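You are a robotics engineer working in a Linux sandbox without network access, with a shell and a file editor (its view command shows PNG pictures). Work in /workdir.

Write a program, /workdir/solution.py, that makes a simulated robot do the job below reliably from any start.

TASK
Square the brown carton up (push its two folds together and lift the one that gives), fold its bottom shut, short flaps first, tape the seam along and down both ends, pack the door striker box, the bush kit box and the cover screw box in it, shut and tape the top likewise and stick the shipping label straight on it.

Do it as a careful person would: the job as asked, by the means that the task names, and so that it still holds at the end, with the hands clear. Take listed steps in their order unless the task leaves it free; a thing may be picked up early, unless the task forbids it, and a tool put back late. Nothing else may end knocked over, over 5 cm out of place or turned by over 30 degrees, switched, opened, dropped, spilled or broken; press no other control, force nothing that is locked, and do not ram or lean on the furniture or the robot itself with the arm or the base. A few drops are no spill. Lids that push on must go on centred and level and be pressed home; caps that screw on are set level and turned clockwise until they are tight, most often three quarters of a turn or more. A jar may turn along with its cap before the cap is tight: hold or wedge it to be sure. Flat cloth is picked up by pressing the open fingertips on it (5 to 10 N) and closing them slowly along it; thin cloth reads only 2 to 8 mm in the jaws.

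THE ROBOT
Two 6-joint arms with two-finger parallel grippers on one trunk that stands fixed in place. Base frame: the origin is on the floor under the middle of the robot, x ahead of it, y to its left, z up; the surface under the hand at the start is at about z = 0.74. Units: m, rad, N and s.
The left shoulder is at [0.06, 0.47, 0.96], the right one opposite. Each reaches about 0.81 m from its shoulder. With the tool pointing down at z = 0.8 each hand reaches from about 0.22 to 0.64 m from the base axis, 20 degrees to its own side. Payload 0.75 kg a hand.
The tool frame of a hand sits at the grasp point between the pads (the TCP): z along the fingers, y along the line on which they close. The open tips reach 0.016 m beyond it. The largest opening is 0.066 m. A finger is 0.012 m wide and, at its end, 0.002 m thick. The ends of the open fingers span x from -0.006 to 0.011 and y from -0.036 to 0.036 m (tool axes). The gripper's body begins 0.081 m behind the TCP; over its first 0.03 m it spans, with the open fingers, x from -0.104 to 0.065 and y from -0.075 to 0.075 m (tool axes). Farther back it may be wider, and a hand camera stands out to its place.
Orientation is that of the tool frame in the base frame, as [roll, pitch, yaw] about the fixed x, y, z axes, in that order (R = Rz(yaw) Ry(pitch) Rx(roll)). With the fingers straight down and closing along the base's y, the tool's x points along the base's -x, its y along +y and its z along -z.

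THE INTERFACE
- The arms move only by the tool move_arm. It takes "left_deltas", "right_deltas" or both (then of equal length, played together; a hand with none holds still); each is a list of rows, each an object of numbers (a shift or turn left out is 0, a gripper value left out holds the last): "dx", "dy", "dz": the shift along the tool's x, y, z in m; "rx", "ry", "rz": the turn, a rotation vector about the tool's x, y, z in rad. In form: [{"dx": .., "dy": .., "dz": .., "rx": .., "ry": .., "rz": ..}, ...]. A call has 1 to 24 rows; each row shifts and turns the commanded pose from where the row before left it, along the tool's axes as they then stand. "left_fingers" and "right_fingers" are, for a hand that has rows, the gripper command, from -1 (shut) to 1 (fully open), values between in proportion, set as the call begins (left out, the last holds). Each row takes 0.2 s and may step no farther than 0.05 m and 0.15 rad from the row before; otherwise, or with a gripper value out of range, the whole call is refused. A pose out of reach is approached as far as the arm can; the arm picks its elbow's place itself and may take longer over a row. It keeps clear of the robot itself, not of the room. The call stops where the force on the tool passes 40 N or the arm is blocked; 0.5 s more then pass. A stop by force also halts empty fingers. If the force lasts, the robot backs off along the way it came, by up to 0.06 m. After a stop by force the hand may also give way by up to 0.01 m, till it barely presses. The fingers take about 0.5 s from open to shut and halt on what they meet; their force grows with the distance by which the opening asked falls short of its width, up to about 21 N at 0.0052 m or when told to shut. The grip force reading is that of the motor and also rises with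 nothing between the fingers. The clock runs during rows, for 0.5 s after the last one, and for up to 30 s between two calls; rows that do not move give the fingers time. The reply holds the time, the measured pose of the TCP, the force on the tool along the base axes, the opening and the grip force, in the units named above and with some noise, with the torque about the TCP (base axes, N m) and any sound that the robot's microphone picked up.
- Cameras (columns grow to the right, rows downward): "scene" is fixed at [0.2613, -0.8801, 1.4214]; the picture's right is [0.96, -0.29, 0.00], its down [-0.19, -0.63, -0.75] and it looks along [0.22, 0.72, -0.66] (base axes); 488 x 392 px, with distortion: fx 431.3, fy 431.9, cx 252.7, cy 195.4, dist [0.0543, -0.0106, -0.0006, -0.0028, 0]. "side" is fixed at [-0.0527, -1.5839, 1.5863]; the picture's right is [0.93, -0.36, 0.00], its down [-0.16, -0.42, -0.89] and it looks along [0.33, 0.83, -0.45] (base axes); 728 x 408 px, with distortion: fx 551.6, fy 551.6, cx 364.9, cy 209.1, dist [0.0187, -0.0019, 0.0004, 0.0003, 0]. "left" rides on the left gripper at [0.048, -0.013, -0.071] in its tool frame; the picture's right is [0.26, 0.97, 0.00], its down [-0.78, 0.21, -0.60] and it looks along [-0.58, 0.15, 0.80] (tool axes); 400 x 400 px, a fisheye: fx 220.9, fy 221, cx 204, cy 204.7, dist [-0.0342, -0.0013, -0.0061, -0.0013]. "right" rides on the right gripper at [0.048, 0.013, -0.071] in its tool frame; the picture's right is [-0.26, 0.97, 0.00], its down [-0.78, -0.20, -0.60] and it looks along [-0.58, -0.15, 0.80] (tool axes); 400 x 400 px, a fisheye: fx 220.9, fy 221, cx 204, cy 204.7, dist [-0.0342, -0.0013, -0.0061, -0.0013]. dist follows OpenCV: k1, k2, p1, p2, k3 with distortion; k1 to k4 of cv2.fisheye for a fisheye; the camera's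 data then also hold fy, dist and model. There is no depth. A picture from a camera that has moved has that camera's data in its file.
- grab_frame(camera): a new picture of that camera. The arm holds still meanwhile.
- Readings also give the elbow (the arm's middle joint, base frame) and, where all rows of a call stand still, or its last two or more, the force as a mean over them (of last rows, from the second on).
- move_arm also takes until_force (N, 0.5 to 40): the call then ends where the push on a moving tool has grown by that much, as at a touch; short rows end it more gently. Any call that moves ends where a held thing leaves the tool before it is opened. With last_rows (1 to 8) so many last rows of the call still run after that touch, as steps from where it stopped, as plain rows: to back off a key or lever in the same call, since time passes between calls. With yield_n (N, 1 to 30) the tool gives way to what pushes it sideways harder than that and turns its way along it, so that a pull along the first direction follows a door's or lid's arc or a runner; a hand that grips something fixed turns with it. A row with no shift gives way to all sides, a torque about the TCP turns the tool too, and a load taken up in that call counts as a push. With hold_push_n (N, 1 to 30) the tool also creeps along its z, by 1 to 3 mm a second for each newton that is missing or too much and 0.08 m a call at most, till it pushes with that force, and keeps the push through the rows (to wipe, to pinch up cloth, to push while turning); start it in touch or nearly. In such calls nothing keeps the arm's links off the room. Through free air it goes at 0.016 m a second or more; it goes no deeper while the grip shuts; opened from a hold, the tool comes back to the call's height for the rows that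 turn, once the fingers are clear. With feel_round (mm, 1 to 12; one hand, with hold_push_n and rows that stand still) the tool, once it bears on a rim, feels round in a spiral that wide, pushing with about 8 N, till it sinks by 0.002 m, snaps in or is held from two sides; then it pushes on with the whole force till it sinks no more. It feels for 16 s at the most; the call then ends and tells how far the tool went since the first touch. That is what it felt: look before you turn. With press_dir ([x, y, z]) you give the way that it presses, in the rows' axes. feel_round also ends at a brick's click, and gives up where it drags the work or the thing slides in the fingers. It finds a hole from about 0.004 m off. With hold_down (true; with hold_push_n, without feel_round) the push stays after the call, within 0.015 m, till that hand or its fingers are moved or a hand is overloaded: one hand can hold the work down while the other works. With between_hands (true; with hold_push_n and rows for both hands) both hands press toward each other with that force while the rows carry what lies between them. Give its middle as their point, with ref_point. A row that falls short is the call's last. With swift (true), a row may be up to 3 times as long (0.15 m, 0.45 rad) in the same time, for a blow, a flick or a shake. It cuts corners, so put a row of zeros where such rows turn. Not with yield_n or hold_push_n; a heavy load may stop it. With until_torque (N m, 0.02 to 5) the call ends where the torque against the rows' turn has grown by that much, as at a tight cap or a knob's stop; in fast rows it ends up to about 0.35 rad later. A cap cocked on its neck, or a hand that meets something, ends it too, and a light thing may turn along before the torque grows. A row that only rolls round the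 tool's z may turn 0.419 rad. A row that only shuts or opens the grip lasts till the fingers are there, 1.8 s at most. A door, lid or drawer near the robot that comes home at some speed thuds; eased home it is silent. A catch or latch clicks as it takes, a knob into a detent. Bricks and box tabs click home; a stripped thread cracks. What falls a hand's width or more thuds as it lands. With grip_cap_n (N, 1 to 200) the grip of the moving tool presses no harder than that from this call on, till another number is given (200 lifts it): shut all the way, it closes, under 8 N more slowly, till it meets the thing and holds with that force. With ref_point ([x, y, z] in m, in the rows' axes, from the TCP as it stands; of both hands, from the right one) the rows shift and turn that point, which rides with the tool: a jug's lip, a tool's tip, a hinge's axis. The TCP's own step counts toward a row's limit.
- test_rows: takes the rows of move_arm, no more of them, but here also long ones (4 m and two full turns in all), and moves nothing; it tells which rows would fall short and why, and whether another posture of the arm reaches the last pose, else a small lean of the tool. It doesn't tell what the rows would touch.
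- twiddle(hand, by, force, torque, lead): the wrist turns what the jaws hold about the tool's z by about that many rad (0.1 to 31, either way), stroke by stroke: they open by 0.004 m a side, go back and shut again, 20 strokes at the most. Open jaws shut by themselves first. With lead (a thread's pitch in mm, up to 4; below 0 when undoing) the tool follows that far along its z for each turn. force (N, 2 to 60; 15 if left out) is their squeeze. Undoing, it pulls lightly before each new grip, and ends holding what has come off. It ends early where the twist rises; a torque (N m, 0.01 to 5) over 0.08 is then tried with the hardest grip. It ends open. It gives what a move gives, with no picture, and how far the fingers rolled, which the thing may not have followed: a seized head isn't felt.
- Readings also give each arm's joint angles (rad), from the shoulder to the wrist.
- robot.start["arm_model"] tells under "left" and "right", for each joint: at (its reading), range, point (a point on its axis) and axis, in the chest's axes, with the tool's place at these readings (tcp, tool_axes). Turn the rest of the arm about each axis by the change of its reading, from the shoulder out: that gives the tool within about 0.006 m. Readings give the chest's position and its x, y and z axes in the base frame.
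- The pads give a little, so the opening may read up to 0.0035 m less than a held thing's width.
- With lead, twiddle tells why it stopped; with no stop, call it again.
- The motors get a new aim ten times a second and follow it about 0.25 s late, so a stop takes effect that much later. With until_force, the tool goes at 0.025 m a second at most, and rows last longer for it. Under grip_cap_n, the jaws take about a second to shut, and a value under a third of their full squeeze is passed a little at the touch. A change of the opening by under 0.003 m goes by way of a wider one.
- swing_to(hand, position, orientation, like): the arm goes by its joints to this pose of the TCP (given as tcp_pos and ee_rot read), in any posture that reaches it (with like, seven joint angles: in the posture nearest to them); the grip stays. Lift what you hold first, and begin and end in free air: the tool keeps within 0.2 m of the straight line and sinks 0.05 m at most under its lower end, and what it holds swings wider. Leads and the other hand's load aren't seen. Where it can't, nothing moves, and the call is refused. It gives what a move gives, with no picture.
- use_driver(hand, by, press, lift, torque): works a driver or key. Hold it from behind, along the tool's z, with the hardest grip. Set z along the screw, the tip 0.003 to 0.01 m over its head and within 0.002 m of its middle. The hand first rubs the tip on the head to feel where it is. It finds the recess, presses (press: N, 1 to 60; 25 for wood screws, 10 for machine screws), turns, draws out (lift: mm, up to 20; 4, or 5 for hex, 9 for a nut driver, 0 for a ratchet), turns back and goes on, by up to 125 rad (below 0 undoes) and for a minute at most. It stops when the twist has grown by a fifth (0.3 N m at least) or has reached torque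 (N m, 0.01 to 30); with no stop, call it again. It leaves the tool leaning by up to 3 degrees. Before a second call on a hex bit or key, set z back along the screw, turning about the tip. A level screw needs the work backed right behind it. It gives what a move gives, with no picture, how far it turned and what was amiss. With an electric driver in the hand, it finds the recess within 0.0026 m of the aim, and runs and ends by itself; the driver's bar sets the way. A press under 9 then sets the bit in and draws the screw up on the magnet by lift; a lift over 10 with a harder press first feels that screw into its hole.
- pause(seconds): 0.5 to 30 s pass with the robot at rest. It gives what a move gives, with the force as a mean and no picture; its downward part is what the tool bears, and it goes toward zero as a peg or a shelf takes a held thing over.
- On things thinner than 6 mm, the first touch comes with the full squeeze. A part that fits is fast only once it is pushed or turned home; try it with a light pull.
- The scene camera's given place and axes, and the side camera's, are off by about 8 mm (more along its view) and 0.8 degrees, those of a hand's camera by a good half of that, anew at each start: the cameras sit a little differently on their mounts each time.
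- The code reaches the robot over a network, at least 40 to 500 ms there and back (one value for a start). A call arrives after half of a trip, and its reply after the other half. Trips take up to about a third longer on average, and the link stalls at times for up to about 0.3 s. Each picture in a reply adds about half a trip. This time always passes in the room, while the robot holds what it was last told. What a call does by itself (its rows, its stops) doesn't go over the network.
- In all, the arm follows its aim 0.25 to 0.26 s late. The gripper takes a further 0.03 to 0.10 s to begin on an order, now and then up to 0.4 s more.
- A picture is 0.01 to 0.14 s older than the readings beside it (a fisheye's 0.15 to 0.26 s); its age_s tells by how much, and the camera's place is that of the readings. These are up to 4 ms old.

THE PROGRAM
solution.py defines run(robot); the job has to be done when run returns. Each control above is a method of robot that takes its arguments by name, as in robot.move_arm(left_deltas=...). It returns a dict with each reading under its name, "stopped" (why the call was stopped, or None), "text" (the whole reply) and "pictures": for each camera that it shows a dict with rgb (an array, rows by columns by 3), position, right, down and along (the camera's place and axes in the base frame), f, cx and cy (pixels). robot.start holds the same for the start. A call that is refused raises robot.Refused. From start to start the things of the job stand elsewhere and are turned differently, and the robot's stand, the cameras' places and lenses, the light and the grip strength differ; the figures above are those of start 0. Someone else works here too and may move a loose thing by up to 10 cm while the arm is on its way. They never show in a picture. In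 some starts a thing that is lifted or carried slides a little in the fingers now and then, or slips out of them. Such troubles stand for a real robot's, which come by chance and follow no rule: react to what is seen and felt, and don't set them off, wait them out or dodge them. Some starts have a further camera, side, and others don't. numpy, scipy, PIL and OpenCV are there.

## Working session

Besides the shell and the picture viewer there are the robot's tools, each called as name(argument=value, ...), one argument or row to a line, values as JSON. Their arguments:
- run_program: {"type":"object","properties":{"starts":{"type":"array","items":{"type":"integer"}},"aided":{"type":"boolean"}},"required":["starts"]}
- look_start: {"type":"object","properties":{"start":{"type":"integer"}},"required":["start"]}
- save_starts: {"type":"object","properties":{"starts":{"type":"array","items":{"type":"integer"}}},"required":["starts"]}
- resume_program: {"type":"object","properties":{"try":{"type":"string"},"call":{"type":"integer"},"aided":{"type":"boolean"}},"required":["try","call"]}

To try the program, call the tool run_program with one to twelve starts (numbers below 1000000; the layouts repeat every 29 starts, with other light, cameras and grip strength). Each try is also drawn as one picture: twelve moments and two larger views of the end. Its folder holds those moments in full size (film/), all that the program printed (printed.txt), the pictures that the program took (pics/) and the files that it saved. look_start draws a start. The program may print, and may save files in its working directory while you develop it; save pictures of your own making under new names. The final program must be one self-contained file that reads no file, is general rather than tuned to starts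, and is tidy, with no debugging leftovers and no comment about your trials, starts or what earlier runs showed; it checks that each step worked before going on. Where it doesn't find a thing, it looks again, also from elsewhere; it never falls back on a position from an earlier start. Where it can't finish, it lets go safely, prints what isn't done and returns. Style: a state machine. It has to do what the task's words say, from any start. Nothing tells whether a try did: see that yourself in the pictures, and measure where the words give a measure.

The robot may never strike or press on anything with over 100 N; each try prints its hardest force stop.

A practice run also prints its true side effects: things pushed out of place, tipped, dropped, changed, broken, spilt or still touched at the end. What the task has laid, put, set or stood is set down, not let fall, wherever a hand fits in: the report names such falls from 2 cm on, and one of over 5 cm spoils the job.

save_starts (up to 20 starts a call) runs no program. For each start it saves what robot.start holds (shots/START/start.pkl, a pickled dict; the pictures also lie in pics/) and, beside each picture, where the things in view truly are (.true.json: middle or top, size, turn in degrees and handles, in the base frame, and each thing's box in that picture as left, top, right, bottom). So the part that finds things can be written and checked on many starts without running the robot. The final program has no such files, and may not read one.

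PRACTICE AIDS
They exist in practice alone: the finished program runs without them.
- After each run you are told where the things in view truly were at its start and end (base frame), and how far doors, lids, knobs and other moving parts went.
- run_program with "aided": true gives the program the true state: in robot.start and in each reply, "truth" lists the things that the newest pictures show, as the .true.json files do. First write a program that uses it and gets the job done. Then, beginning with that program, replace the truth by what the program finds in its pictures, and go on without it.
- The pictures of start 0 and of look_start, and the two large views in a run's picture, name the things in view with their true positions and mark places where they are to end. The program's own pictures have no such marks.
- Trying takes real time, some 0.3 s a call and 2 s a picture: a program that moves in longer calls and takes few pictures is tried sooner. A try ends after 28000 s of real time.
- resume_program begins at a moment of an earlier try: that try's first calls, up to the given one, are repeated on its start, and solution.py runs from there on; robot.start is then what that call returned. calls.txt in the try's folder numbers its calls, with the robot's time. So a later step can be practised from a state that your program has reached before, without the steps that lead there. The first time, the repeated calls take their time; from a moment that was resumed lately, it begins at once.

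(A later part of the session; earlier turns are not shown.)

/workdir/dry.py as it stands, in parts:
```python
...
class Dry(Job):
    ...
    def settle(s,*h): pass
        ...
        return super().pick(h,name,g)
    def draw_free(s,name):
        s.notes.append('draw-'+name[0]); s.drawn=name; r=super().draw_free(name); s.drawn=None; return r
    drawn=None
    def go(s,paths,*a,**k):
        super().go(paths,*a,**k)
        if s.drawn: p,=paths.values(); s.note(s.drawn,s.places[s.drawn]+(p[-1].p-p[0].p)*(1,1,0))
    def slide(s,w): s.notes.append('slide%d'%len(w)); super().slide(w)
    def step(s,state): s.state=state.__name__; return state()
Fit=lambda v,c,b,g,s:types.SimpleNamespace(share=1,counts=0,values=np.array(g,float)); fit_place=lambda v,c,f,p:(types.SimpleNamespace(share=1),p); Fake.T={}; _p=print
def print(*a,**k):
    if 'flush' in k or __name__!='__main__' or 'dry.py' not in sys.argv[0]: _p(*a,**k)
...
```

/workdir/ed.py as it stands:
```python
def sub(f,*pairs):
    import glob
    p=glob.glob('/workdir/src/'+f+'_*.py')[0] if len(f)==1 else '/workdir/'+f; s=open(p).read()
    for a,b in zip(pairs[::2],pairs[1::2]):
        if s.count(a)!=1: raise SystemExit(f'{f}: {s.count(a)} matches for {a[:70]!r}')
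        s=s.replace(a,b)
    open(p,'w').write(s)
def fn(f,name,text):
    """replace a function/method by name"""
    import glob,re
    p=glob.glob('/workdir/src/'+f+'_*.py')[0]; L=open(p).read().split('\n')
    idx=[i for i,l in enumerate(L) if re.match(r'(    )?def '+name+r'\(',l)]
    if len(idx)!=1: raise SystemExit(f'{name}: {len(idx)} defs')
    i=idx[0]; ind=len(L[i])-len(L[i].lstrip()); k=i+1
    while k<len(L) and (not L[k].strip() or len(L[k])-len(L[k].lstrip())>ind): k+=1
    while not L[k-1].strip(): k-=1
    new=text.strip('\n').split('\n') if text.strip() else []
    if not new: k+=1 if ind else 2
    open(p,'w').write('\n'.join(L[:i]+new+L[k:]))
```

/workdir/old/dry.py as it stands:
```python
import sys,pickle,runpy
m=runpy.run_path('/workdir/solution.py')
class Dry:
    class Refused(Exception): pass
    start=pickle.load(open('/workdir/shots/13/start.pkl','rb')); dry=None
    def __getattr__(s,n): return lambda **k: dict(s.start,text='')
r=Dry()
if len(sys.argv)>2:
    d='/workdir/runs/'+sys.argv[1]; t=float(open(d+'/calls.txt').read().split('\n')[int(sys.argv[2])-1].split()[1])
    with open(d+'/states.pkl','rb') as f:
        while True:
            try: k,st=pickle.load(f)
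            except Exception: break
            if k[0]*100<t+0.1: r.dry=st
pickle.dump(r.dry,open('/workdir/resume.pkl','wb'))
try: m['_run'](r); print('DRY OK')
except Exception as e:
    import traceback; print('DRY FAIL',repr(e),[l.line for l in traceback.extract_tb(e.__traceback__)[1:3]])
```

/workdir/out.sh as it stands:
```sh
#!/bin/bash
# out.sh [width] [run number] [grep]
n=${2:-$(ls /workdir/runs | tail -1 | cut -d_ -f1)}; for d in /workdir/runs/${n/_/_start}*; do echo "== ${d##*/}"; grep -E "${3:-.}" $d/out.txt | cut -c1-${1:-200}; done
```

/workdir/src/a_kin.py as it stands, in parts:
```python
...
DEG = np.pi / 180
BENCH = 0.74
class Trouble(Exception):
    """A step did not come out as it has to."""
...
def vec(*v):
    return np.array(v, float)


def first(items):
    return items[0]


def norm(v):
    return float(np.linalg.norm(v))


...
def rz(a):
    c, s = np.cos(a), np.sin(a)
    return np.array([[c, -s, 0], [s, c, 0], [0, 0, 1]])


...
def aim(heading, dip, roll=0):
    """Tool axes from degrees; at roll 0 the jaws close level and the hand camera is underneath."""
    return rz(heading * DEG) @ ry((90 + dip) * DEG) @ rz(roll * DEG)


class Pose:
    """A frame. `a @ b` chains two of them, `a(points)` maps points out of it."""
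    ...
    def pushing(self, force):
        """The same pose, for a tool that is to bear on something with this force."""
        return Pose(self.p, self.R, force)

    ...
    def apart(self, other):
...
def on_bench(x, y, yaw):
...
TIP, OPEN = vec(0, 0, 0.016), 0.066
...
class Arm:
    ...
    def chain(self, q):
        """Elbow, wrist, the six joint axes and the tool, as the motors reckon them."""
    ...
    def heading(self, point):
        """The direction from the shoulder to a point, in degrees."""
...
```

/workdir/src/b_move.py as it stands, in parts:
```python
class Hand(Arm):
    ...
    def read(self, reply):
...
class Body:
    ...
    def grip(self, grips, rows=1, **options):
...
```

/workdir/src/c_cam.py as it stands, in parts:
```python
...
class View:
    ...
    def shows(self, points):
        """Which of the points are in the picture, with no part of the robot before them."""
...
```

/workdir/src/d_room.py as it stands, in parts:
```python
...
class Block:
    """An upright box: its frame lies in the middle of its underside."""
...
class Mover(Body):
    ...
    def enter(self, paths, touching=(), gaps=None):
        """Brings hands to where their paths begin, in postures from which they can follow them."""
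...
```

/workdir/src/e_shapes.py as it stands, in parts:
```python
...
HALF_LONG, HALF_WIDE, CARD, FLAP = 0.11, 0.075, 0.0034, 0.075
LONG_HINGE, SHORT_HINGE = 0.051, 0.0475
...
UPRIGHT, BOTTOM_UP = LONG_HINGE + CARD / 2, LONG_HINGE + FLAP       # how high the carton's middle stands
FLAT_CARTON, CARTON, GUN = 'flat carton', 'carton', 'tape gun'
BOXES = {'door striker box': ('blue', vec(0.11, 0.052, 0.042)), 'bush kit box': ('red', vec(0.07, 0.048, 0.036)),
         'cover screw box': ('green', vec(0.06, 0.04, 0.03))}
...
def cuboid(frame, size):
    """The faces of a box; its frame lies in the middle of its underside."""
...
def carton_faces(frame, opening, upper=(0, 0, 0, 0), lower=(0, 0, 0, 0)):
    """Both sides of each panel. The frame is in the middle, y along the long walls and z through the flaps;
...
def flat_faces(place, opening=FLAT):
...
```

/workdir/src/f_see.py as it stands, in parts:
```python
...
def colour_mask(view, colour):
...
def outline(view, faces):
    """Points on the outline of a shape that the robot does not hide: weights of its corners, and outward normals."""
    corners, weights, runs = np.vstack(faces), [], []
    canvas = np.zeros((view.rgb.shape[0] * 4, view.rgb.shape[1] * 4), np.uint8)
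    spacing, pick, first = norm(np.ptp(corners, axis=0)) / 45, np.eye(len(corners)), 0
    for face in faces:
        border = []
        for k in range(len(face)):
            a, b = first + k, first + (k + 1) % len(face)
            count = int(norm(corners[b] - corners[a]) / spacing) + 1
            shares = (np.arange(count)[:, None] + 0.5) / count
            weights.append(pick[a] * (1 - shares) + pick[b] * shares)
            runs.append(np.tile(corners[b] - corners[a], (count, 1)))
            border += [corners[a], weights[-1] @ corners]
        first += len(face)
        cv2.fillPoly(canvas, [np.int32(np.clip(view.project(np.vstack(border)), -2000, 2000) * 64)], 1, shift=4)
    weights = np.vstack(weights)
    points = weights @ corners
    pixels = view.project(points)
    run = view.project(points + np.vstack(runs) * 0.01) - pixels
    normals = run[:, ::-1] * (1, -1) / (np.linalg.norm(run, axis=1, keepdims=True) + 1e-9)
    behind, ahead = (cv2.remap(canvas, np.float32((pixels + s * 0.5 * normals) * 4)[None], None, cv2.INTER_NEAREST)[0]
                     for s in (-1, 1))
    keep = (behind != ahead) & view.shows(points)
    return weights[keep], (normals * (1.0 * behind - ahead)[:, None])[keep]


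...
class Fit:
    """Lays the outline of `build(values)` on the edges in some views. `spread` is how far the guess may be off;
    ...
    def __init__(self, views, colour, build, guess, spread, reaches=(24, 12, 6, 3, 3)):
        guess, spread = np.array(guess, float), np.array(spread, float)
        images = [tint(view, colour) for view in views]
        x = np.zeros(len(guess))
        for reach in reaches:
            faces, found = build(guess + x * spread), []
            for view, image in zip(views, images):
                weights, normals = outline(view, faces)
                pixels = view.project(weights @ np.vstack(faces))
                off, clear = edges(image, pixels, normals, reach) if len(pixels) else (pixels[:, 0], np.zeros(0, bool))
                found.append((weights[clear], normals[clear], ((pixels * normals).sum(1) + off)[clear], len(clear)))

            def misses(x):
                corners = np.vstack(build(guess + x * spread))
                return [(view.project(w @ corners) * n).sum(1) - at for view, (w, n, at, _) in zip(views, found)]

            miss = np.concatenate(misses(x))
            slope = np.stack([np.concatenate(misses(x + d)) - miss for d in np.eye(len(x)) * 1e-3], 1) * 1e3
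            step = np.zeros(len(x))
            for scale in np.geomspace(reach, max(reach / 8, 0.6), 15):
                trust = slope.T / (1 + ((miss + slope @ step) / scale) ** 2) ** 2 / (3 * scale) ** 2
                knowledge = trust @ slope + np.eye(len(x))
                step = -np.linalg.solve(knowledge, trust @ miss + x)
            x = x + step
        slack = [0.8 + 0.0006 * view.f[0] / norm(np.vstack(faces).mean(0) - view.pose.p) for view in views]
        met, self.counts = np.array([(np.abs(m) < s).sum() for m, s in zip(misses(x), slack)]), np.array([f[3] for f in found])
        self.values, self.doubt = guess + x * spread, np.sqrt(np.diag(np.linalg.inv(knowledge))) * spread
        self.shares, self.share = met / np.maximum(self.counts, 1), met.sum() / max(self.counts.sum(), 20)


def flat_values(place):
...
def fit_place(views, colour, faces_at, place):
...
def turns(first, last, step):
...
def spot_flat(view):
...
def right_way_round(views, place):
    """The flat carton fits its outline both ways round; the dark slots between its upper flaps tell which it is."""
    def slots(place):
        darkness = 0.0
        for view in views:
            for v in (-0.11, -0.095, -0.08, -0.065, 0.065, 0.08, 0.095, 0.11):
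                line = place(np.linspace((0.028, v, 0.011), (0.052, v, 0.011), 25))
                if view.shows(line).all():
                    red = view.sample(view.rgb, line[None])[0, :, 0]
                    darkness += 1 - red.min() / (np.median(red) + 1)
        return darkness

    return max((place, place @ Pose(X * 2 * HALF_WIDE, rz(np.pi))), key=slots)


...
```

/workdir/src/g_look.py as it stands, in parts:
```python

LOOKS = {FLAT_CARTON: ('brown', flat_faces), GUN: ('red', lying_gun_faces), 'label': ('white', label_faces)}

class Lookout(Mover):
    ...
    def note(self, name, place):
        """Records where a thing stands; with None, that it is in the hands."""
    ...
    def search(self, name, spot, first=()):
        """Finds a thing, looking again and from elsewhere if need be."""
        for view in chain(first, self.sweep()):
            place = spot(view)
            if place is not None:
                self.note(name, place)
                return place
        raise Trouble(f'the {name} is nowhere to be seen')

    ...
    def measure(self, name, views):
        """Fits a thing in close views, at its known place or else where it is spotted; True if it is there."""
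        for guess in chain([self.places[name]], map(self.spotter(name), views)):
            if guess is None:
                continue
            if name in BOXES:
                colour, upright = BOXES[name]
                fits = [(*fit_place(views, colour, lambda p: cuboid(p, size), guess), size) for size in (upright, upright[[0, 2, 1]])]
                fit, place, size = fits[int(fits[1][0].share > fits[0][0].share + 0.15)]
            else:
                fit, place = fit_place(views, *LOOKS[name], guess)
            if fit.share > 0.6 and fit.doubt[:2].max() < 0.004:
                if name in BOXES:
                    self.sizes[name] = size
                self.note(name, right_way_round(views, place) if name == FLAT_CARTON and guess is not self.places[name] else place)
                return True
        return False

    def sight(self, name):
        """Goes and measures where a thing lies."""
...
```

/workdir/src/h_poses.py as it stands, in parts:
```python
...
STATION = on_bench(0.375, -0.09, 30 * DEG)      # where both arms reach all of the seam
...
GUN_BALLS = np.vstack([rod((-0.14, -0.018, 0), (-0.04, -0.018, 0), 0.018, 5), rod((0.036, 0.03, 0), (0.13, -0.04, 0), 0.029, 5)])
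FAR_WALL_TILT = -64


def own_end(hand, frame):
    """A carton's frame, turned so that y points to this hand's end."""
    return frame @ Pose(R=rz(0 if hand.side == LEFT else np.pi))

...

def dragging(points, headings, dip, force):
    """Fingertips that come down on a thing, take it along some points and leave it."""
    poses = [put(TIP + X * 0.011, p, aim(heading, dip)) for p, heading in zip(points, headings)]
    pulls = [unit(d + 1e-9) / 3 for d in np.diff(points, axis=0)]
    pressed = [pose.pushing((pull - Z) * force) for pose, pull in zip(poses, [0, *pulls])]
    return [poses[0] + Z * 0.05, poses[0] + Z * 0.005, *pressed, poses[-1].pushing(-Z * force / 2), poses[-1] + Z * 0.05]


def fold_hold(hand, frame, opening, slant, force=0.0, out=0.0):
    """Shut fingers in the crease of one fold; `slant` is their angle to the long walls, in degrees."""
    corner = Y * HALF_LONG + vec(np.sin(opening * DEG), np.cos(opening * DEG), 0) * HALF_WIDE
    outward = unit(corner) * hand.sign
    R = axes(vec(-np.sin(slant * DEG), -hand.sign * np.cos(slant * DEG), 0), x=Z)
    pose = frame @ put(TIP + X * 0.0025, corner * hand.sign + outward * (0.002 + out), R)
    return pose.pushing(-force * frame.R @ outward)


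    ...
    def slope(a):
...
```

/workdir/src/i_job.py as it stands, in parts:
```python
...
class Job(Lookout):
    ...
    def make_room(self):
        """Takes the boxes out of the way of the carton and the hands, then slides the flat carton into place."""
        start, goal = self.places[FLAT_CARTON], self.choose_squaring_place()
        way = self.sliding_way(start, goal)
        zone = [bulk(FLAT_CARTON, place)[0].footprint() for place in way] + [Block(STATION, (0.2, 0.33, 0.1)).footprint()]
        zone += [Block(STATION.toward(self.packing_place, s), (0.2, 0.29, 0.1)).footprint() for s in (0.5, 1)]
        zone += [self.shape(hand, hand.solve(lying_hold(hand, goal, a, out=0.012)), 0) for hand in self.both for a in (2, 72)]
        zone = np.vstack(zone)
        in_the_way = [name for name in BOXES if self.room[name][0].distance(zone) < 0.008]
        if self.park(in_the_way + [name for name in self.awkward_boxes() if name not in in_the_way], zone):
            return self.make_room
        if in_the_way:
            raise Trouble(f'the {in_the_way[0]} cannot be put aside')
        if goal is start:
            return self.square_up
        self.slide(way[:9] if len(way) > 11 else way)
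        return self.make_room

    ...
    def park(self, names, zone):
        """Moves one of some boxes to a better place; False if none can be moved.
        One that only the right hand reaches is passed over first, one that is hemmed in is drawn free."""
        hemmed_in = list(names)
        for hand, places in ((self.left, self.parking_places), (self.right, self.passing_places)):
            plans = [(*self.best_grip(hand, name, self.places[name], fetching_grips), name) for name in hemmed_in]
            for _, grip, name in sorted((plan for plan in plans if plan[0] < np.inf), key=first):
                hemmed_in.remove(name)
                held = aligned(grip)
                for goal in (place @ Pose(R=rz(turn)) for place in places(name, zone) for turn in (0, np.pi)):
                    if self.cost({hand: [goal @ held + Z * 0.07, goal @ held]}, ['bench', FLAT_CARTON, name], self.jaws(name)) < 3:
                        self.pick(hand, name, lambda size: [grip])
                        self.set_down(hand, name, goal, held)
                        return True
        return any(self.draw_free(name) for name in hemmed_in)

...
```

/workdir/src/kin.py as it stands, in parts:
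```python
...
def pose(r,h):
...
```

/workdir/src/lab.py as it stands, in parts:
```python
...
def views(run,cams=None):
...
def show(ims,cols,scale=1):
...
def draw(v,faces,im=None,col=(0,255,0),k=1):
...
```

View /workdir/v/m.png

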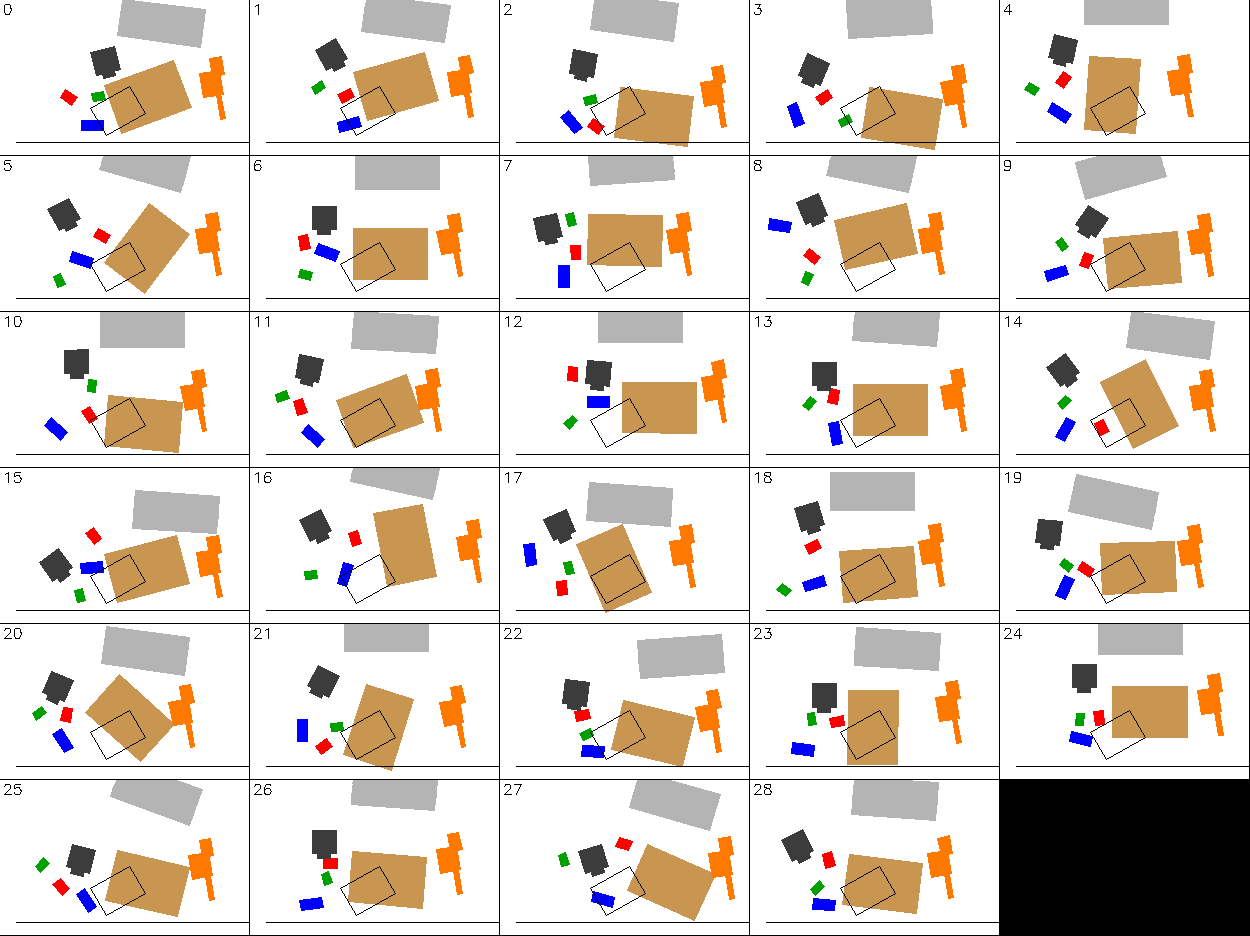

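```bash
cd /workdir && export OMP_NUM_THREADS=1 OPENBLAS_NUM_THREADS=1 && ./out.sh 170 077_34 | head -60; ./out.sh 200 077_30 | tail -14
```

```text
== 077_start34
[1] survey #0 t0 r0
  learnt (-4,0)0.1 (-7,-1,4,31,-3,21,-2,4,-1,1,-5,-1,0,-2,-7,3) (-11,3,3,44,20,2,1,-4,-1,5,-6,2,0,-4,-4,2)
  #62 measure tape gun True (481,-515) 10 err (-3,1)0.3
  #65 measure label True (607,165) 29 err (-3,1)-0.0
  #68 measure door striker box True (409,92) 73 err (-2,1)0.6
  #71 measure bush kit box True (524,-10) 60 err (-5,1)-0.2
  #74 measure cover screw box True (307,205) 21 err (-1,2)0.1
[2] make_room #74 t133 r116
  #78 measure door striker box True (409,91) 72 err (-2,0)0.1
[3] make_room #88 t158 r138
  #92 measure bush kit box True (525,-10) 60 err (-4,1)0.2
[4] make_room #102 t179 r156
  #107 measure bush kit box True (321,62) -20 err (-4,0)-1.1
[5] make_room #118 t212 r187
  #130 measure flat carton True (423,-185) -53 err (-5,-3)1.9
[6] make_room #130 t238 r207
  #142 measure flat carton True (428,-185) -59 err (-7,-3)2.0
[7] make_room #142 t262 r227
  #154 measure flat carton False (380,-160) -90 err (-47,22)-26.0
  #163 measure flat carton False (485,-315) 114 err (58,-133)178.0
  #173 measure flat carton False (485,-315) 114 err (58,-133)178.0
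make_room: the flat carton cannot be measured
   at [('make_room', 123), ('slide', 280), ('sight', -250)]
  #183 T yaw-64 tilt0 in[0.387,-0.201,0.819]
[8] trouble #183
[9] recover #183 t335 r282
  #194 measure flat carton False (485,-315) 114 err (58,-133)178.0
  #204 measure flat carton False (485,-315) 114 err (58,-133)178.0
  #214 measure flat carton True (490,-319) 116 err (63,-137)-179.6
[10] make_room #214 t388 r366
  #226 measure flat carton True (418,-145) -45 err (-6,0)1.5
[11] make_room #226 t410 r399
  #237 measure flat carton True (443,-127) -75 err (-4,0)0.3
[12] make_room #237 t433 r424
  #248 measure flat carton True (433,-126) -72 err (-5,0)0.2
[13] make_room #248 t455 r440
  #259 measure flat carton True (434,-126) -73 err (-5,0)-0.1
[14] make_room #259 t477 r454
  #270 measure flat carton True (433,-125) -73 err (-5,1)-0.1
[15] make_room #270 t499 r470
  #281 measure flat carton True (433,-125) -73 err (-5,0)0.5
[16] make_room #281 t520 r486
  #292 measure flat carton True (434,-125) -74 err (-4,0)0.3
[17] make_room #292 t542 r502
  #303 measure flat carton True (433,-125) -73 err (-5,0)0.5
[18] make_room #303 t564 r520
  #314 measure flat carton True (433,-124) -74 err (-4,1)0.4
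[19] make_room #314 t586 r535
  #325 measure flat carton True (432,-125) -74 err (-5,0)0.3
[20] make_room #325 t608 r552
END t608 r552
  #144 L309 l(441,-12,752)e(-2,-3,1)F(4,0,-2)g0.0 r(444,-364,859)e(0,1,1)F(0,-6,-1)g0.0
  #145 L309 l(441,-12,751)e(-3,-3,1)F(3,-1,-2)g0.0 r(444,-334,881)e(0,0,2)F(5,-5,0)g0.0
  #146 L309 l(441,-12,751)e(-1,-2,1)F(2,1,-1)g0.0 r(444,-307,892)e(1,-2,1)F(-1,-4,5)g0.0
  #147 L327 l(303,37,868)e(18,5,32)F(-4,3,1)g0.0 r(451,-218,869)e(-24,-3,135)F(-4,-1,1)g0.0
  #148 L327 l(303,37,868)e(1,1,1)F(-2,3,4)g0.0 r(451,-218,869)e(-2,2,-1)F(2,-2,0)g0.0
[8] break_creases #148 t260 r243
[9] set_at_station #154 t271 r251
  #161 carton False (375,-90) 0.0 op90 (0,0,0,0) | T yaw-90 tilt90 in[0.374,-0.09,0.911] lw=90.5 rw=90.5
  #166 carton False (375,-90) 0.0 op90 (0,0,0,0) | T yaw-90 tilt90 in[0.374,-0.09,0.911] lw=90.5 rw=90.5
set_at_station: the carton does not stand as it should
   at [('set_at_station', 347), ('sight_carton', -201)]
  #172 T yaw-90 tilt90 in[0.374,-0.09,0.911] lw=90.5 rw=90.5
[10] trouble #172
END t290 r274
```

```bash
cd /workdir && export OMP_NUM_THREADS=1 OPENBLAS_NUM_THREADS=1 && cat > /tmp/t.py <<'E'
exec(open('/workdir/src/lab.py').read())
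V=[v for v in views('077_30') if v.n in (157,160,161)]
def faces(place,op=np.pi/2,fl=np.zeros(4)): return carton_faces(place+Z*BOTTOM_UP,op,fl,np.zeros(4))
b=lambda v: faces(on_bench(*v[:3]),v[3],v[4:])
g=np.r_[.375,-.09,0,np.pi/2,0,0,0,0]
f=Fit(V,'brown',b,g,[.03,.03,.2,.15]+[.05]*4); print(f.share,f.shares,f.counts,f.values.round(3))
ims=[draw(v,b(f.values),draw(v,b(g),col=(255,0,0))) for v in V]
V2=[v for v in views('077_34') if 150<v.n<=154]
t=V2[-1].truth['brown carton']; p=on_bench(*t['centre'][:2],t['yaw']*DEG)
f,pp=fit_place(V2,'brown',flat_faces,p); print(f.share,f.shares,f.counts)
for v in V2:
    s=spot_flat(v); print(v.cam,s and flat_values(s),flat_values(p))
    if s: f,pp=fit_place(V2,'brown',flat_faces,s); print(f.share,f.shares,f.values,f.doubt)
ims+=[draw(v,flat_faces(p)) for v in V2]+[colour_mask(V2[0],'brown')*255]
show(ims,3)
E
python3 /tmp/t.py; grep learnt runs/077_start30/out.txt
```

```text
0.4966974900924703 [0.72727273 0.669967   0.13857678] [187 303 267] [ 0.374 -0.089 -0.     1.566 -0.014 -0.013 -0.005 -0.011]
0.9807692307692307 [1.         0.95061728] [127  81]
left [ 0.49       -0.32        2.04203522] [ 0.427      -0.182      -1.11701072]
0.507537688442211 [0.68965517 0.25301205] [ 0.48575036 -0.31662448  2.02650339  0.0000206 ] [0.00064223 0.00049284 0.00394299 0.00057185]
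right [ 0.49       -0.32        2.04203522] [ 0.427      -0.182      -1.11701072]
0.507537688442211 [0.68965517 0.25301205] [ 0.48575036 -0.31662448  2.02650339  0.0000206 ] [0.00064223 0.00049284 0.00394299 0.00057185]
  learnt (0,0)-0.5 (12,3,1,-47,-14,68,-3,-3,-2,-4,3,-6,0,3,-11,-7) (6,9,5,-37,9,1,3,4,0,2,-9,0,3,3,-5,-9)
```

View /workdir/v/m.png

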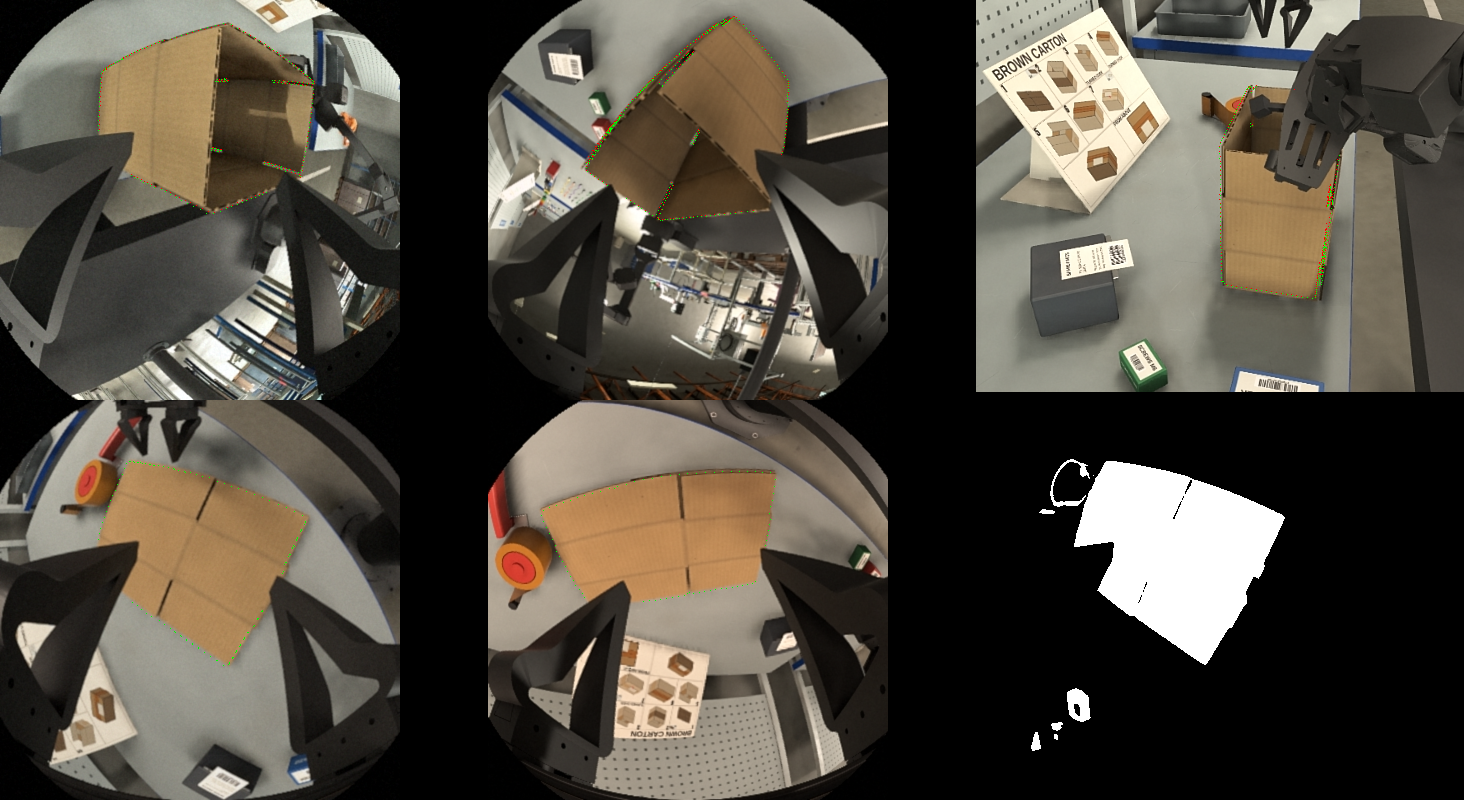

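```bash
cd /workdir && export OMP_NUM_THREADS=1 OPENBLAS_NUM_THREADS=1 && cp -r src /workdir/old/src_077 && cat > /tmp/e.py <<'E'
from ed import *
sub('f','''    behind, ahead = (cv2.remap(canvas, np.float32((pixels + s * 0.5 * normals) * 4)[None], None, cv2.INTER_NEAREST)[0]
                     for s in (-1, 1))
    keep = (behind != ahead) & view.shows(points)
    return weights[keep], (normals * (1.0 * behind - ahead)[:, None])[keep]
''','''    behind, ahead = (cv2.remap(canvas, np.float32([(pixels + s * d * normals) * 4 for d in (0.5, 1.5, 3, 5)]), None,
                               cv2.INTER_NEAREST).mean(0) for s in (-1, 1))
    keep = (np.abs(behind - ahead) == 1) & view.shows(points)
    return weights[keep], (normals * (behind - ahead)[:, None])[keep]
''',
'''    return max((place, place @ Pose(X * 2 * HALF_WIDE, rz(np.pi))), key=slots)
''','''    turned = place @ Pose(X * 2 * HALF_WIDE, rz(np.pi))
    return turned if slots(turned) > 1.3 * slots(place) + 0.3 else place


def fit_flat(views, place):
    for _ in range(2):
        fit, place = fit_place(views, 'brown', flat_faces, right_way_round(views, place))
    return fit, place
''')
E
python3 /tmp/e.py 2>&1 || PYTHONPATH=/workdir python3 /tmp/e.py
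cat > /tmp/t.py <<'E'
exec(open('/workdir/src/lab.py').read())
V=[v for v in views('077_30') if v.n in (157,160,161)]
def faces(place,op=np.pi/2,fl=np.zeros(4)): return carton_faces(place+Z*BOTTOM_UP,op,fl,np.zeros(4))
b=lambda v: faces(on_bench(*v[:3]),v[3],v[4:])
g=np.r_[.375,-.09,0,np.pi/2,0,0,0,0]
f=Fit(V,'brown',b,g,[.03,.03,.2,.15]+[.05]*4); print(f.share,f.shares,f.counts,f.values.round(3))
ims=[draw(V[2],b(f.values),k=3)[200:1000,650:1200]]
V2=[v for v in views('077_34') if 150<v.n<=154]
for v in V2:
    s=spot_flat(v); f,pp=fit_flat(V2,s); print(f.share,f.shares,f.values)
for v in views('077_34'):
    if 62<=v.n<=74:
        for k,(c,size) in BOXES.items():
            t=v.truth.get(k)
            if t: f,p=fit_place([v],c,lambda p:cuboid(p,size),on_bench(*t['centre'][:2],t['yaw']*DEG)); print(v.n,k,round(f.share,2),f.counts)
show(ims,1)
E
python3 /tmp/t.py
```

```text
0.675392670157068 [0.875      0.98026316 0.03636364] [120 152 110] [ 0.374 -0.089 -0.003  1.566 -0.015 -0.01  -0.011 -0.008]
0.9858490566037735 [1.     0.9625] [ 0.42230631 -0.1813838  -1.1155365  -0.00007868]
0.9858490566037735 [1.     0.9625] [ 0.42230631 -0.1813838  -1.1155365  -0.00007868]
62 door striker box 0.0 [0]
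62 bush kit box 0.0 [0]
62 cover screw box 0.0 [0]
65 door striker box 0.0 [0]
65 bush kit box 1.0 [242]
65 cover screw box 0.0 [0]
68 door striker box 0.91 [274]
68 bush kit box 1.0 [248]
68 cover screw box 0.0 [0]
71 door striker box 1.0 [248]
71 bush kit box 1.0 [258]
71 cover screw box 0.71 [28]
74 door striker box 0.99 [248]
74 bush kit box 1.0 [238]
74 cover screw box 0.98 [260]
```

View /workdir/v/m.png

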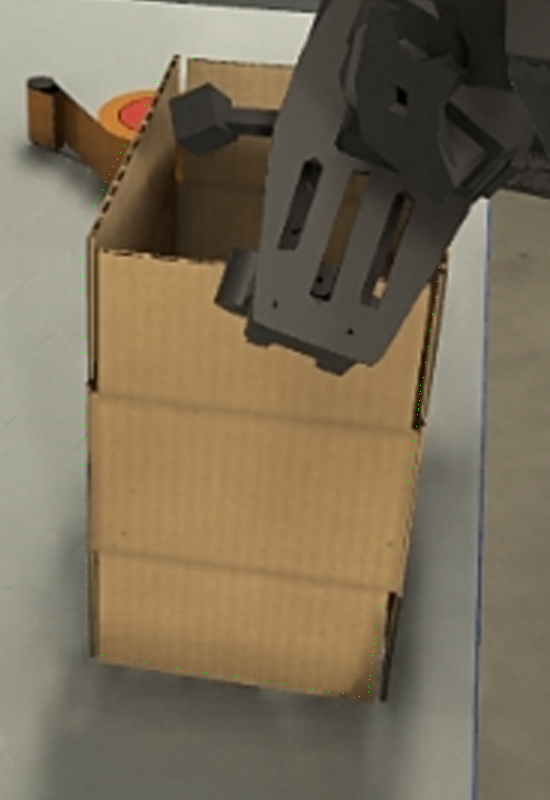

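```bash
cd /workdir && export OMP_NUM_THREADS=1 OPENBLAS_NUM_THREADS=1 PYTHONPATH=/workdir && cat > /tmp/e.py <<'E'
from ed import *
sub('f','''            step = np.zeros(len(x))
''','''            weight = np.concatenate([np.full(len(f[2]), 1 if view.hand else 0.2) for view, f in zip(views, found)])
            step = np.zeros(len(x))
''','trust = slope.T / (1','trust = slope.T * weight / (1',
'''        slack = [0.8 + 0.0006 * view.f[0] / norm(np.vstack(faces).mean(0) - view.pose.p) for view in views]
        met, self.counts = np.array([(np.abs(m) < s).sum() for m, s in zip(misses(x), slack)]), np.array([f[3] for f in found])
''','''        middle = np.vstack(faces).mean(0)
        slack = [0.8 + (0.0008 if view.hand else 0.003) * view.f[0] / norm(middle - view.pose.p) for view in views]
        met = np.array([(np.abs(m) < s).sum() for m, s in zip(misses(x), slack)])
        self.counts = np.array([f[3] for f in found])
''')
sub('g','''            else:
                fit, place = fit_place(views, *LOOKS[name], guess)
''','''            elif name == FLAT_CARTON:
                fit, place = fit_flat(views, guess)
            else:
                fit, place = fit_place(views, *LOOKS[name], guess)
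''','''self.note(name, right_way_round(views, place) if name == FLAT_CARTON and guess is not self.places[name] else place)''','self.note(name, place)',
"LOOKS = {FLAT_CARTON: ('brown', flat_faces), GUN","LOOKS = {GUN")
sub('h','''def fold_hold(''','''def nudging(point, inward, R):
    """Shut fingers, just clear of the bench, against a low edge at `point`; None if they would ride up on it."""
    skin = FINGERTIPS @ R.T
    height, lead = skin[:, 2] - skin[:, 2].min(), skin @ inward
    if lead[height < 0.008].max() - lead[height < 0.001].max() > 0.0065:
        return None
    side = np.cross(Z, inward)
    where = vec(point[0], point[1], BENCH + 0.0015)
    return Pose(where - inward * lead[height < 0.005].max() - side * (side @ R @ TIP) - Z * skin[:, 2].min(), R)


def edge_push(hand, places, spot, inward, dip, roll, force):
    """Fingers that come down beside a spot on the edge of a thing and go along with it through some places."""
    turned = [(place(spot), place.R @ inward) for place in places]
    poses = [nudging(point, way, aim(hand.heading(point), dip, roll)) for point, way in turned]
    if None in poses:
        return None
    before, after = poses[0] - turned[0][1] * 0.008, poses[-1] - turned[-1][1] * 0.006
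    return [before + Z * 0.05, before, poses[0], *(pose.pushing(way * force) for pose, (_, way) in zip(poses, turned)),
            poses[-1], after, after + Z * 0.05]


def fold_hold(''','''FAR_WALL_TILT = -64
''','''FAR_WALL_TILT = -64
FINGERTIPS = np.array([(0.0025 + x * (0.0085 + 0.29 * h), y * (0.002 + 0.46 * h), TIP[2] - h)
                       for h in np.linspace(0, 0.03, 31) for x in np.linspace(-1, 1, 17) for y in (-1, 1)])
LOW_AIMS = ((85, 0), (85, 90), (85, -90), (65, 90), (65, -90), (60, 0), (50, 90), (50, -90), (40, 0))     # dip, roll
FLAT_HALF = vec(HALF_LONG + HALF_WIDE, LONG_HINGE + FLAP, 0)
''')
fn('i','slide','''
    def push_plan(self, hand, name, places, spot, inward, force):
        """The best way for a hand to go along with a spot on a thing's edge: (cost, path)."""
        if max(norm(place(spot) - hand.shoulder) for place in places) < 0.79:
            for dip, roll in LOW_AIMS:
                path = edge_push(hand, places, spot, inward, dip, roll, force)
                if path and max(map(hand.stretch, path)) < 0.985:
                    cost = self.cost({hand: path}, ['bench', name], 0)
                    if cost < 4:
                        return cost, path
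        return np.inf, None

    def clamping_plans(self, way):
        """Ways to take the flat carton along between two hands on opposite edges, as far as they reach."""
        grips = [(axis, a, b) for axis, span in ((0, 0.09), (1, 0.15)) for a in np.arange(-span, span + 0.01, 0.03)
                 for b in (a, a - 0.06, a + 0.06) if abs(b) < span + 0.01]
        for count in range(len(way), 1, -2):
            places, options = way[:count], []
            for (axis, a, b), sign in product(grips, (1, -1)):
                out, along = np.eye(3)[axis] * sign, np.eye(3)[1 - axis]
                spots = X * HALF_WIDE + out * FLAT_HALF + along * a, X * HALF_WIDE - out * FLAT_HALF + along * b
                in_slot = axis and min(abs(abs(a) - 0.035), abs(abs(b) - 0.035)) < 0.015
                if not in_slot and all(place(spots[0])[1] > place(spots[1])[1] - 0.03 for place in places):
                    far = max(norm(place(spot) - hand.shoulder) for place in places for hand, spot in zip(self.both, spots))
                    options.append((max(far, 0.7) + 0.2 * abs(a - b) + 0.1 * abs(a + b) + 0.02 * axis, spots, out))
            for _, spots, out in sorted(options, key=first)[:12]:
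                paths = {hand: self.push_plan(hand, FLAT_CARTON, places, spot, out * hand.sign, 3.5)[1]
                         for hand, spot in zip(self.both, spots)}
                if all(paths.values()):
                    yield paths, places[-1]

    def shoving_plans(self, name, middle, half, gain):
        """Ways to shove a thing straight ahead with one hand, those that gain most first."""
        place, options = self.places[name], []
        room = min(self.room.space(Block(place @ Pose(middle), half * 2), [name]), 0.008)
        for quarter, slant, far in product(turns(0, 360, 90), turns(-24, 25, 12), (0.06, 0.04, 0.02)):
            inward, ahead = rz(quarter) @ X, rz(quarter + slant) @ X
            end = place @ Pose(ahead * far)
            if gain(end) > 0.005 and self.room.space(Block(end @ Pose(middle), half * 2), [name]) >= room - 0.001:
                spot = middle - ahead * abs(half @ inward) / np.cos(slant)
                options.append((0.02 * abs(slant) - gain(end), end, spot, inward))
        for (_, end, spot, inward), hand in product(sorted(options, key=first), self.both):
            path = self.push_plan(hand, name, [place, end], spot, inward, 0.5)[1]
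            if path:
                yield {hand: path}, end

    def push(self, name, plans):
        """Carries out the first of some plans to push a thing; False if there is none."""
        paths, end = next(plans, (None, None))
        if paths:
            self.enter(paths, ['bench', name], {hand: 0 for hand in paths})
            self.go({hand: path[1] + Z * 0.006 for hand, path in paths.items()}, 0.08)
            self.settle(*paths)
            self.go({hand: path[1:] for hand, path in paths.items()}, 0.05)
            self.note(name, end)
            self.grip({hand: OPEN for hand in paths})
            self.sight(name)
        return bool(paths)

    def slide(self, way):
        """Slides the flat carton along a way; where two hands cannot take it, one shoves it toward them."""
        middle = X * HALF_WIDE
        handy = STATION.p + vec(0.04, -0.04, 0)

        def gain(end):
            return norm(way[0](middle) - handy) - norm(end(middle) - handy)

        if not self.push(FLAT_CARTON, chain(self.clamping_plans(way), self.shoving_plans(FLAT_CARTON, middle, FLAT_HALF, gain))):
            raise Trouble('the flat carton is out of reach')
''')
fn('i','draw_free','''
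    def shove_free(self, name):
        """Shoves a box to where there is more room; False if it cannot be done."""
        def space(place):
            return min(self.room.space(Block(place, self.sizes[name]), [name]), 0.04) - 0.2 * norm(place.p - STATION.p - Y * 0.2)

        now = space(self.sight(name))
        return self.push(name, self.shoving_plans(name, np.zeros(3), self.sizes[name] / 2, lambda end: space(end) - now))
''')
sub('i','self.draw_free(name)','self.shove_free(name)','is drawn free','is shoved free','self.slide(way[:9] if len(way) > 11 else way)','self.slide(way)')
fn('h','dragging','')
sub('dry.py','''    def draw_free(s,name):
        s.notes.append('draw-'+name[0]); s.drawn=name; r=super().draw_free(name); s.drawn=None; return r
    drawn=None
    def go(s,paths,*a,**k):
        super().go(paths,*a,**k)
        if s.drawn: p,=paths.values(); s.note(s.drawn,s.places[s.drawn]+(p[-1].p-p[0].p)*(1,1,0))
    def slide(s,w): s.notes.append('slide%d'%len(w)); super().slide(w)
    def step(s,state): s.state=state.__name__; return state()
''','''    def push(s,name,plans):
        p=next(plans,(None,None))
        if p[0]: d,a=p[1].apart(s.places[name]); s.notes.append('push-%s-%s(%d,%d)'%(name[0],''.join(h.side[0] for h in p[0]),d*1e3,a/DEG))
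        if len(s.notes)>14: raise Exception('endless')
        return super().push(name,iter([p]))
    def step(s,state):
        s.state=state.__name__
        return None if s.state==os.environ.get('STOP') else state()
''')
E
python3 /tmp/e.py && time STOP=break_creases python3 dry.py
```

```text
Traceback (most recent call last):
  File "/workdir/dry.py", line 2, in <module>
    exec(open('/workdir/src/lab.py').read())
    ~~~~^^^^^^^^^^^^^^^^^^^^^^^^^^^^^^^^^^^^
  File "<string>", line 4, in <module>
  File "/workdir/src/a_kin.py", line 6, in <module>
    import cv2
ModuleNotFoundError: No module named 'cv2'

real	0m0.053s
user	0m0.045s
sys	0m0.008s
```

```bash
cd /workdir && export OMP_NUM_THREADS=1 OPENBLAS_NUM_THREADS=1; time STOP=break_creases python3 dry.py
```

```text
0 OK park-ld, park-lb, park-lc, push-f-lr(41,20) t183 p29 cpu14
1 OK park-lc, park-ld, park-lb, push-f-lr(46,15) t202 p29 cpu13
2 OK park-lc, park-lb, park-ld, push-f-lr(45,6) t200 p29 cpu13
3 OK park-lc, park-lb, push-f-lr(49,1) t178 p28 cpu12
4 OK park-ld, push-f-lr(12,70), push-f-lr(6,15) t180 p29 cpu11
5 OK park-ld, park-rb, park-lb, push-f-lr(14,51), make_room:r hits tape gun t211 p29 cpu11
6 OK park-ld, push-f-lr(31,0), make_room:r hits tape gun t162 p27 cpu12
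7 OK park-lb, park-ld, park-lc, push-f-lr(104,1) t202 p29 cpu12
8 OK park-lb, push-f-lr(100,12), make_room:r hits tape gun t168 p27 cpu12
9 OK park-lb, push-f-lr(12,4), make_room:r hits tape gun t180 p27 cpu10
10 OK park-lb, park-lc, push-f-lr(28,5) t188 p28 cpu10
11 OK park-ld, push-f-lr(25,10), make_room:r hits tape gun, push-f-lr(23,10) t200 p29 cpu20
12 OK park-lc, park-ld, park-lb t187 p27 cpu10
13 OK park-ld, push-b-l(39,0), make_room:l hits label, park-lb, push-f-lr(30,0) t222 p30 cpu15
14 OK park-ld, park-lb, push-f-lr(125,63) t205 p28 cpu12
15 OK park-ld, park-lc, park-rb, park-lb, push-f-lr(48,14), make_room:r hits tape gun t207 p30 cpu24
16 OK park-lc, park-ld, park-rb, park-lb, push-f-lr(74,69), push-f-lr(8,31) t230 p32 cpu12
17 OK park-lb, park-lc, push-f-lr(53,97), push-f-lr(5,15) t219 p30 cpu18
18 OK park-ld t154 p25 cpu7
19 OK park-ld, park-lc, park-lb, push-f-lr(37,2) t195 p29 cpu12
20 OK park-lb, park-ld, push-f-lr(97,32) t174 p28 cpu9
21 OK park-lb, park-lc, push-f-lr(58,98) t179 p28 cpu13
22 OK park-ld, park-lc, push-b-r(59,0), park-lb t206 p29 cpu10
23 OK park-lc, park-lb, push-f-lr(51,75), push-f-lr(27,15) t200 p30 cpu18
24 OK park-ld, park-lc, park-lb, push-f-lr(49,0) t217 p29 cpu10
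25 OK park-lb, park-ld, push-f-lr(48,13) t175 p28 cpu11
26 FAIL make_room Trouble('the bush kit box cannot be put aside') ["raise Trouble(f'the {in_the_way[0]} cannot be put aside')"] park-ld, park-lc, push-b-l(40,0), make_room:l hits label t161 p25 cpu10
27 OK park-ld, park-rb, park-lb, push-f-lr(58,12), push-f-lr(37,12) t229 p31 cpu12
28 OK park-ld, park-lc, park-lb t189 p27 cpu9
real	3m11.680s
user	6m16.260s
sys	0m0.286s
```

```bash
cd /workdir; for s in 36 38 29 33 54 51; do echo == $s; grep -A9 'turn_over #' runs/077_start$s/out.txt | cut -c1-260 | grep -v '^\[.*turn_over' | head -7; done
```

```text
== 36
  #289 L356 l(386,65,1028)e(1,1,-1)F(4,-4,0)g66.0 r(400,-263,1001)e(2,0,0)F(1,-1,-2)g65.7
  #293 L358 l(297,37,861)e(-1,1,0)F(-1,2,2)g66.0 r(456,-219,861)e(1,0,1)F(1,1,2)g65.7
  #296 L360 l(370,192,870)e(-5,-63,36)F(-1,8,1)g66.0 r(370,-192,870)e(0,61,39)F(1,-8,2)g66.0
  #297 L360 l(370,192,870)e(4,-59,33)F(0,9,-6)g66.0 r(370,-192,870)e(1,62,40)F(-2,-10,-1)g66.0
  #298 L360 l(370,192,870)e(-2,-60,-22)F(-1,7,0)g66.0 r(370,-192,870)e(-3,62,-21)F(1,-6,2)g65.7
  #299 L360 l(370,192,870)e(3,-59,-27)F(-2,0,2)g66.0 r(370,-192,870)e(2,62,-26)F(0,-2,1)g65.7 stopped in row 5 (left hand): the force on the tool passed its limit at 44 N (the readings are from after the stop); the commanded pose is now the measured one
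turn_over: a move was stopped: stopped in row 5 (left hand): the force on the tool passed its limit at 44 N (the readings are from after the stop); the commanded pose is now the measured one
== 38
  #244 L356 l(385,62,1023)e(1,1,-3)F(5,-4,1)g65.6 r(406,-275,1011)e(-1,1,-1)F(1,1,-1)g65.6
  #248 L358 l(298,37,861)e(-1,0,0)F(-1,4,2)g65.6 r(451,-222,861)e(0,0,1)F(1,0,2)g65.6
  #249 L360 l(340,192,870)e(-4,-63,38)F(1,5,2)g65.6 r(340,-192,870)e(-3,62,39)F(2,-5,2)g65.6
  #250 L360 l(340,192,870)e(2,-61,36)F(-1,8,-4)g66.0 r(340,-192,870)e(3,60,35)F(-1,-7,-4)g65.6
  #251 L360 l(340,192,870)e(-4,-61,-21)F(1,8,1)g66.0 r(340,-192,870)e(0,62,-14)F(0,-10,10)g66.0
  #252 L360 l(340,192,870)e(0,-1,0)F(4,-3,-3)g65.6 r(340,-192,870)e(-2,0,0)F(4,2,-2)g65.6
[14] pack #252 t485 r551
== 29
  #291 L356 l(388,62,1029)e(-2,1,-2)F(3,-2,0)g65.6 r(405,-270,1008)e(-5,1,1)F(0,-1,-2)g65.6
  #295 L358 l(296,23,861)e(-2,0,-1)F(-3,2,3)g65.6 r(465,-226,861)e(-2,0,1)F(2,0,2)g65.6
  #298 L360 l(340,192,870)e(1,-61,39)F(0,9,2)g65.8 r(340,-192,870)e(7,64,41)F(2,-9,1)g65.6
  #299 L360 l(340,192,870)e(7,-59,34)F(-1,9,-6)g65.9 r(340,-192,870)e(9,62,40)F(-1,-9,-3)g65.6
  #300 L360 l(340,192,870)e(3,-58,-12)F(2,10,2)g65.6 r(340,-192,870)e(5,63,-8)F(1,-8,2)g65.6
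  #301 L360 l(340,192,870)e(2,-1,1)F(4,-2,-2)g65.6 r(340,-192,870)e(6,5,2)F(2,2,-2)g65.6
[16] pack #301 t645 r622
== 33
  #264 L356 l(387,67,1029)e(2,2,-1)F(5,-4,0)g66.0 r(409,-264,1007)e(-3,0,2)F(1,0,-2)g65.7
  #268 L358 l(306,45,861)e(1,1,-1)F(-1,3,2)g66.0 r(453,-218,861)e(-1,-1,1)F(1,0,1)g65.7
  #271 L360 l(370,192,870)e(-4,-62,36)F(0,7,1)g66.0 r(370,-192,870)e(1,63,39)F(2,-7,2)g65.7
  #272 L360 l(370,192,870)e(4,-59,32)F(-1,8,-5)g66.0 r(370,-192,870)e(6,63,38)F(-1,-8,-2)g65.8
  #273 L360 l(370,192,870)e(-1,-60,-31)F(1,8,1)g66.0 r(370,-192,870)e(2,63,-30)F(2,-7,2)g65.8
  #274 L360 l(370,192,870)e(-1,-1,-1)F(4,-2,-2)g66.0 r(370,-192,870)e(2,3,0)F(4,2,-2)g65.7
[16] pack #274 t518 r568
== 54
  #250 L356 l(392,69,1030)e(0,1,-2)F(4,-5,1)g65.9 r(404,-254,1002)e(-2,1,0)F(0,0,-3)g65.9
  #254 L358 l(302,42,861)e(0,0,0)F(-2,3,2)g65.9 r(456,-216,861)e(0,-1,2)F(1,-1,1)g65.9
  #257 L360 l(340,192,870)e(-2,-61,106)F(1,6,2)g65.9 r(340,-192,870)e(2,62,108)F(3,-7,1)g65.9
  #258 L360 l(340,192,870)e(3,-59,96)F(-3,11,-1)g65.9 r(340,-192,870)e(1,62,102)F(-4,-10,2)g65.9
  #259 L360 l(340,192,870)e(1,-60,71)F(1,8,1)g65.9 r(340,-192,870)e(0,61,73)F(2,-7,2)g65.9
  #260 L360 l(340,192,870)e(0,0,0)F(4,-2,-3)g65.9 r(340,-192,870)e(0,2,0)F(4,2,-3)g65.9
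[14] pack #260 t474 r529
== 51
  #282 L356 l(389,62,1027)e(2,3,-2)F(5,-4,0)g65.6 r(410,-263,1006)e(2,-1,2)F(0,0,-3)g65.6
  #286 L358 l(299,36,861)e(-2,0,0)F(-2,3,2)g65.6 r(461,-217,861)e(-1,0,0)F(1,0,2)g65.6
  #288 L360 l(340,192,870)e(-1,-62,39)F(2,7,3)g65.6 r(340,-192,870)e(-5,63,38)F(0,-7,1)g65.9
  #289 L360 l(340,192,870)e(1,-61,37)F(-1,8,-4)g65.6 r(340,-192,870)e(3,60,34)F(0,-7,-5)g65.9
  #290 L360 l(340,192,870)e(-1,-62,-12)F(0,6,2)g65.6 r(340,-192,870)e(-1,60,-10)F(1,-6,2)g65.6
  #291 L360 l(340,192,870)e(1,0,-1)F(3,-2,-3)g65.6 r(340,-192,870)e(0,-1,1)F(3,3,-2)g65.6
[16] pack #291 t506 r549
```

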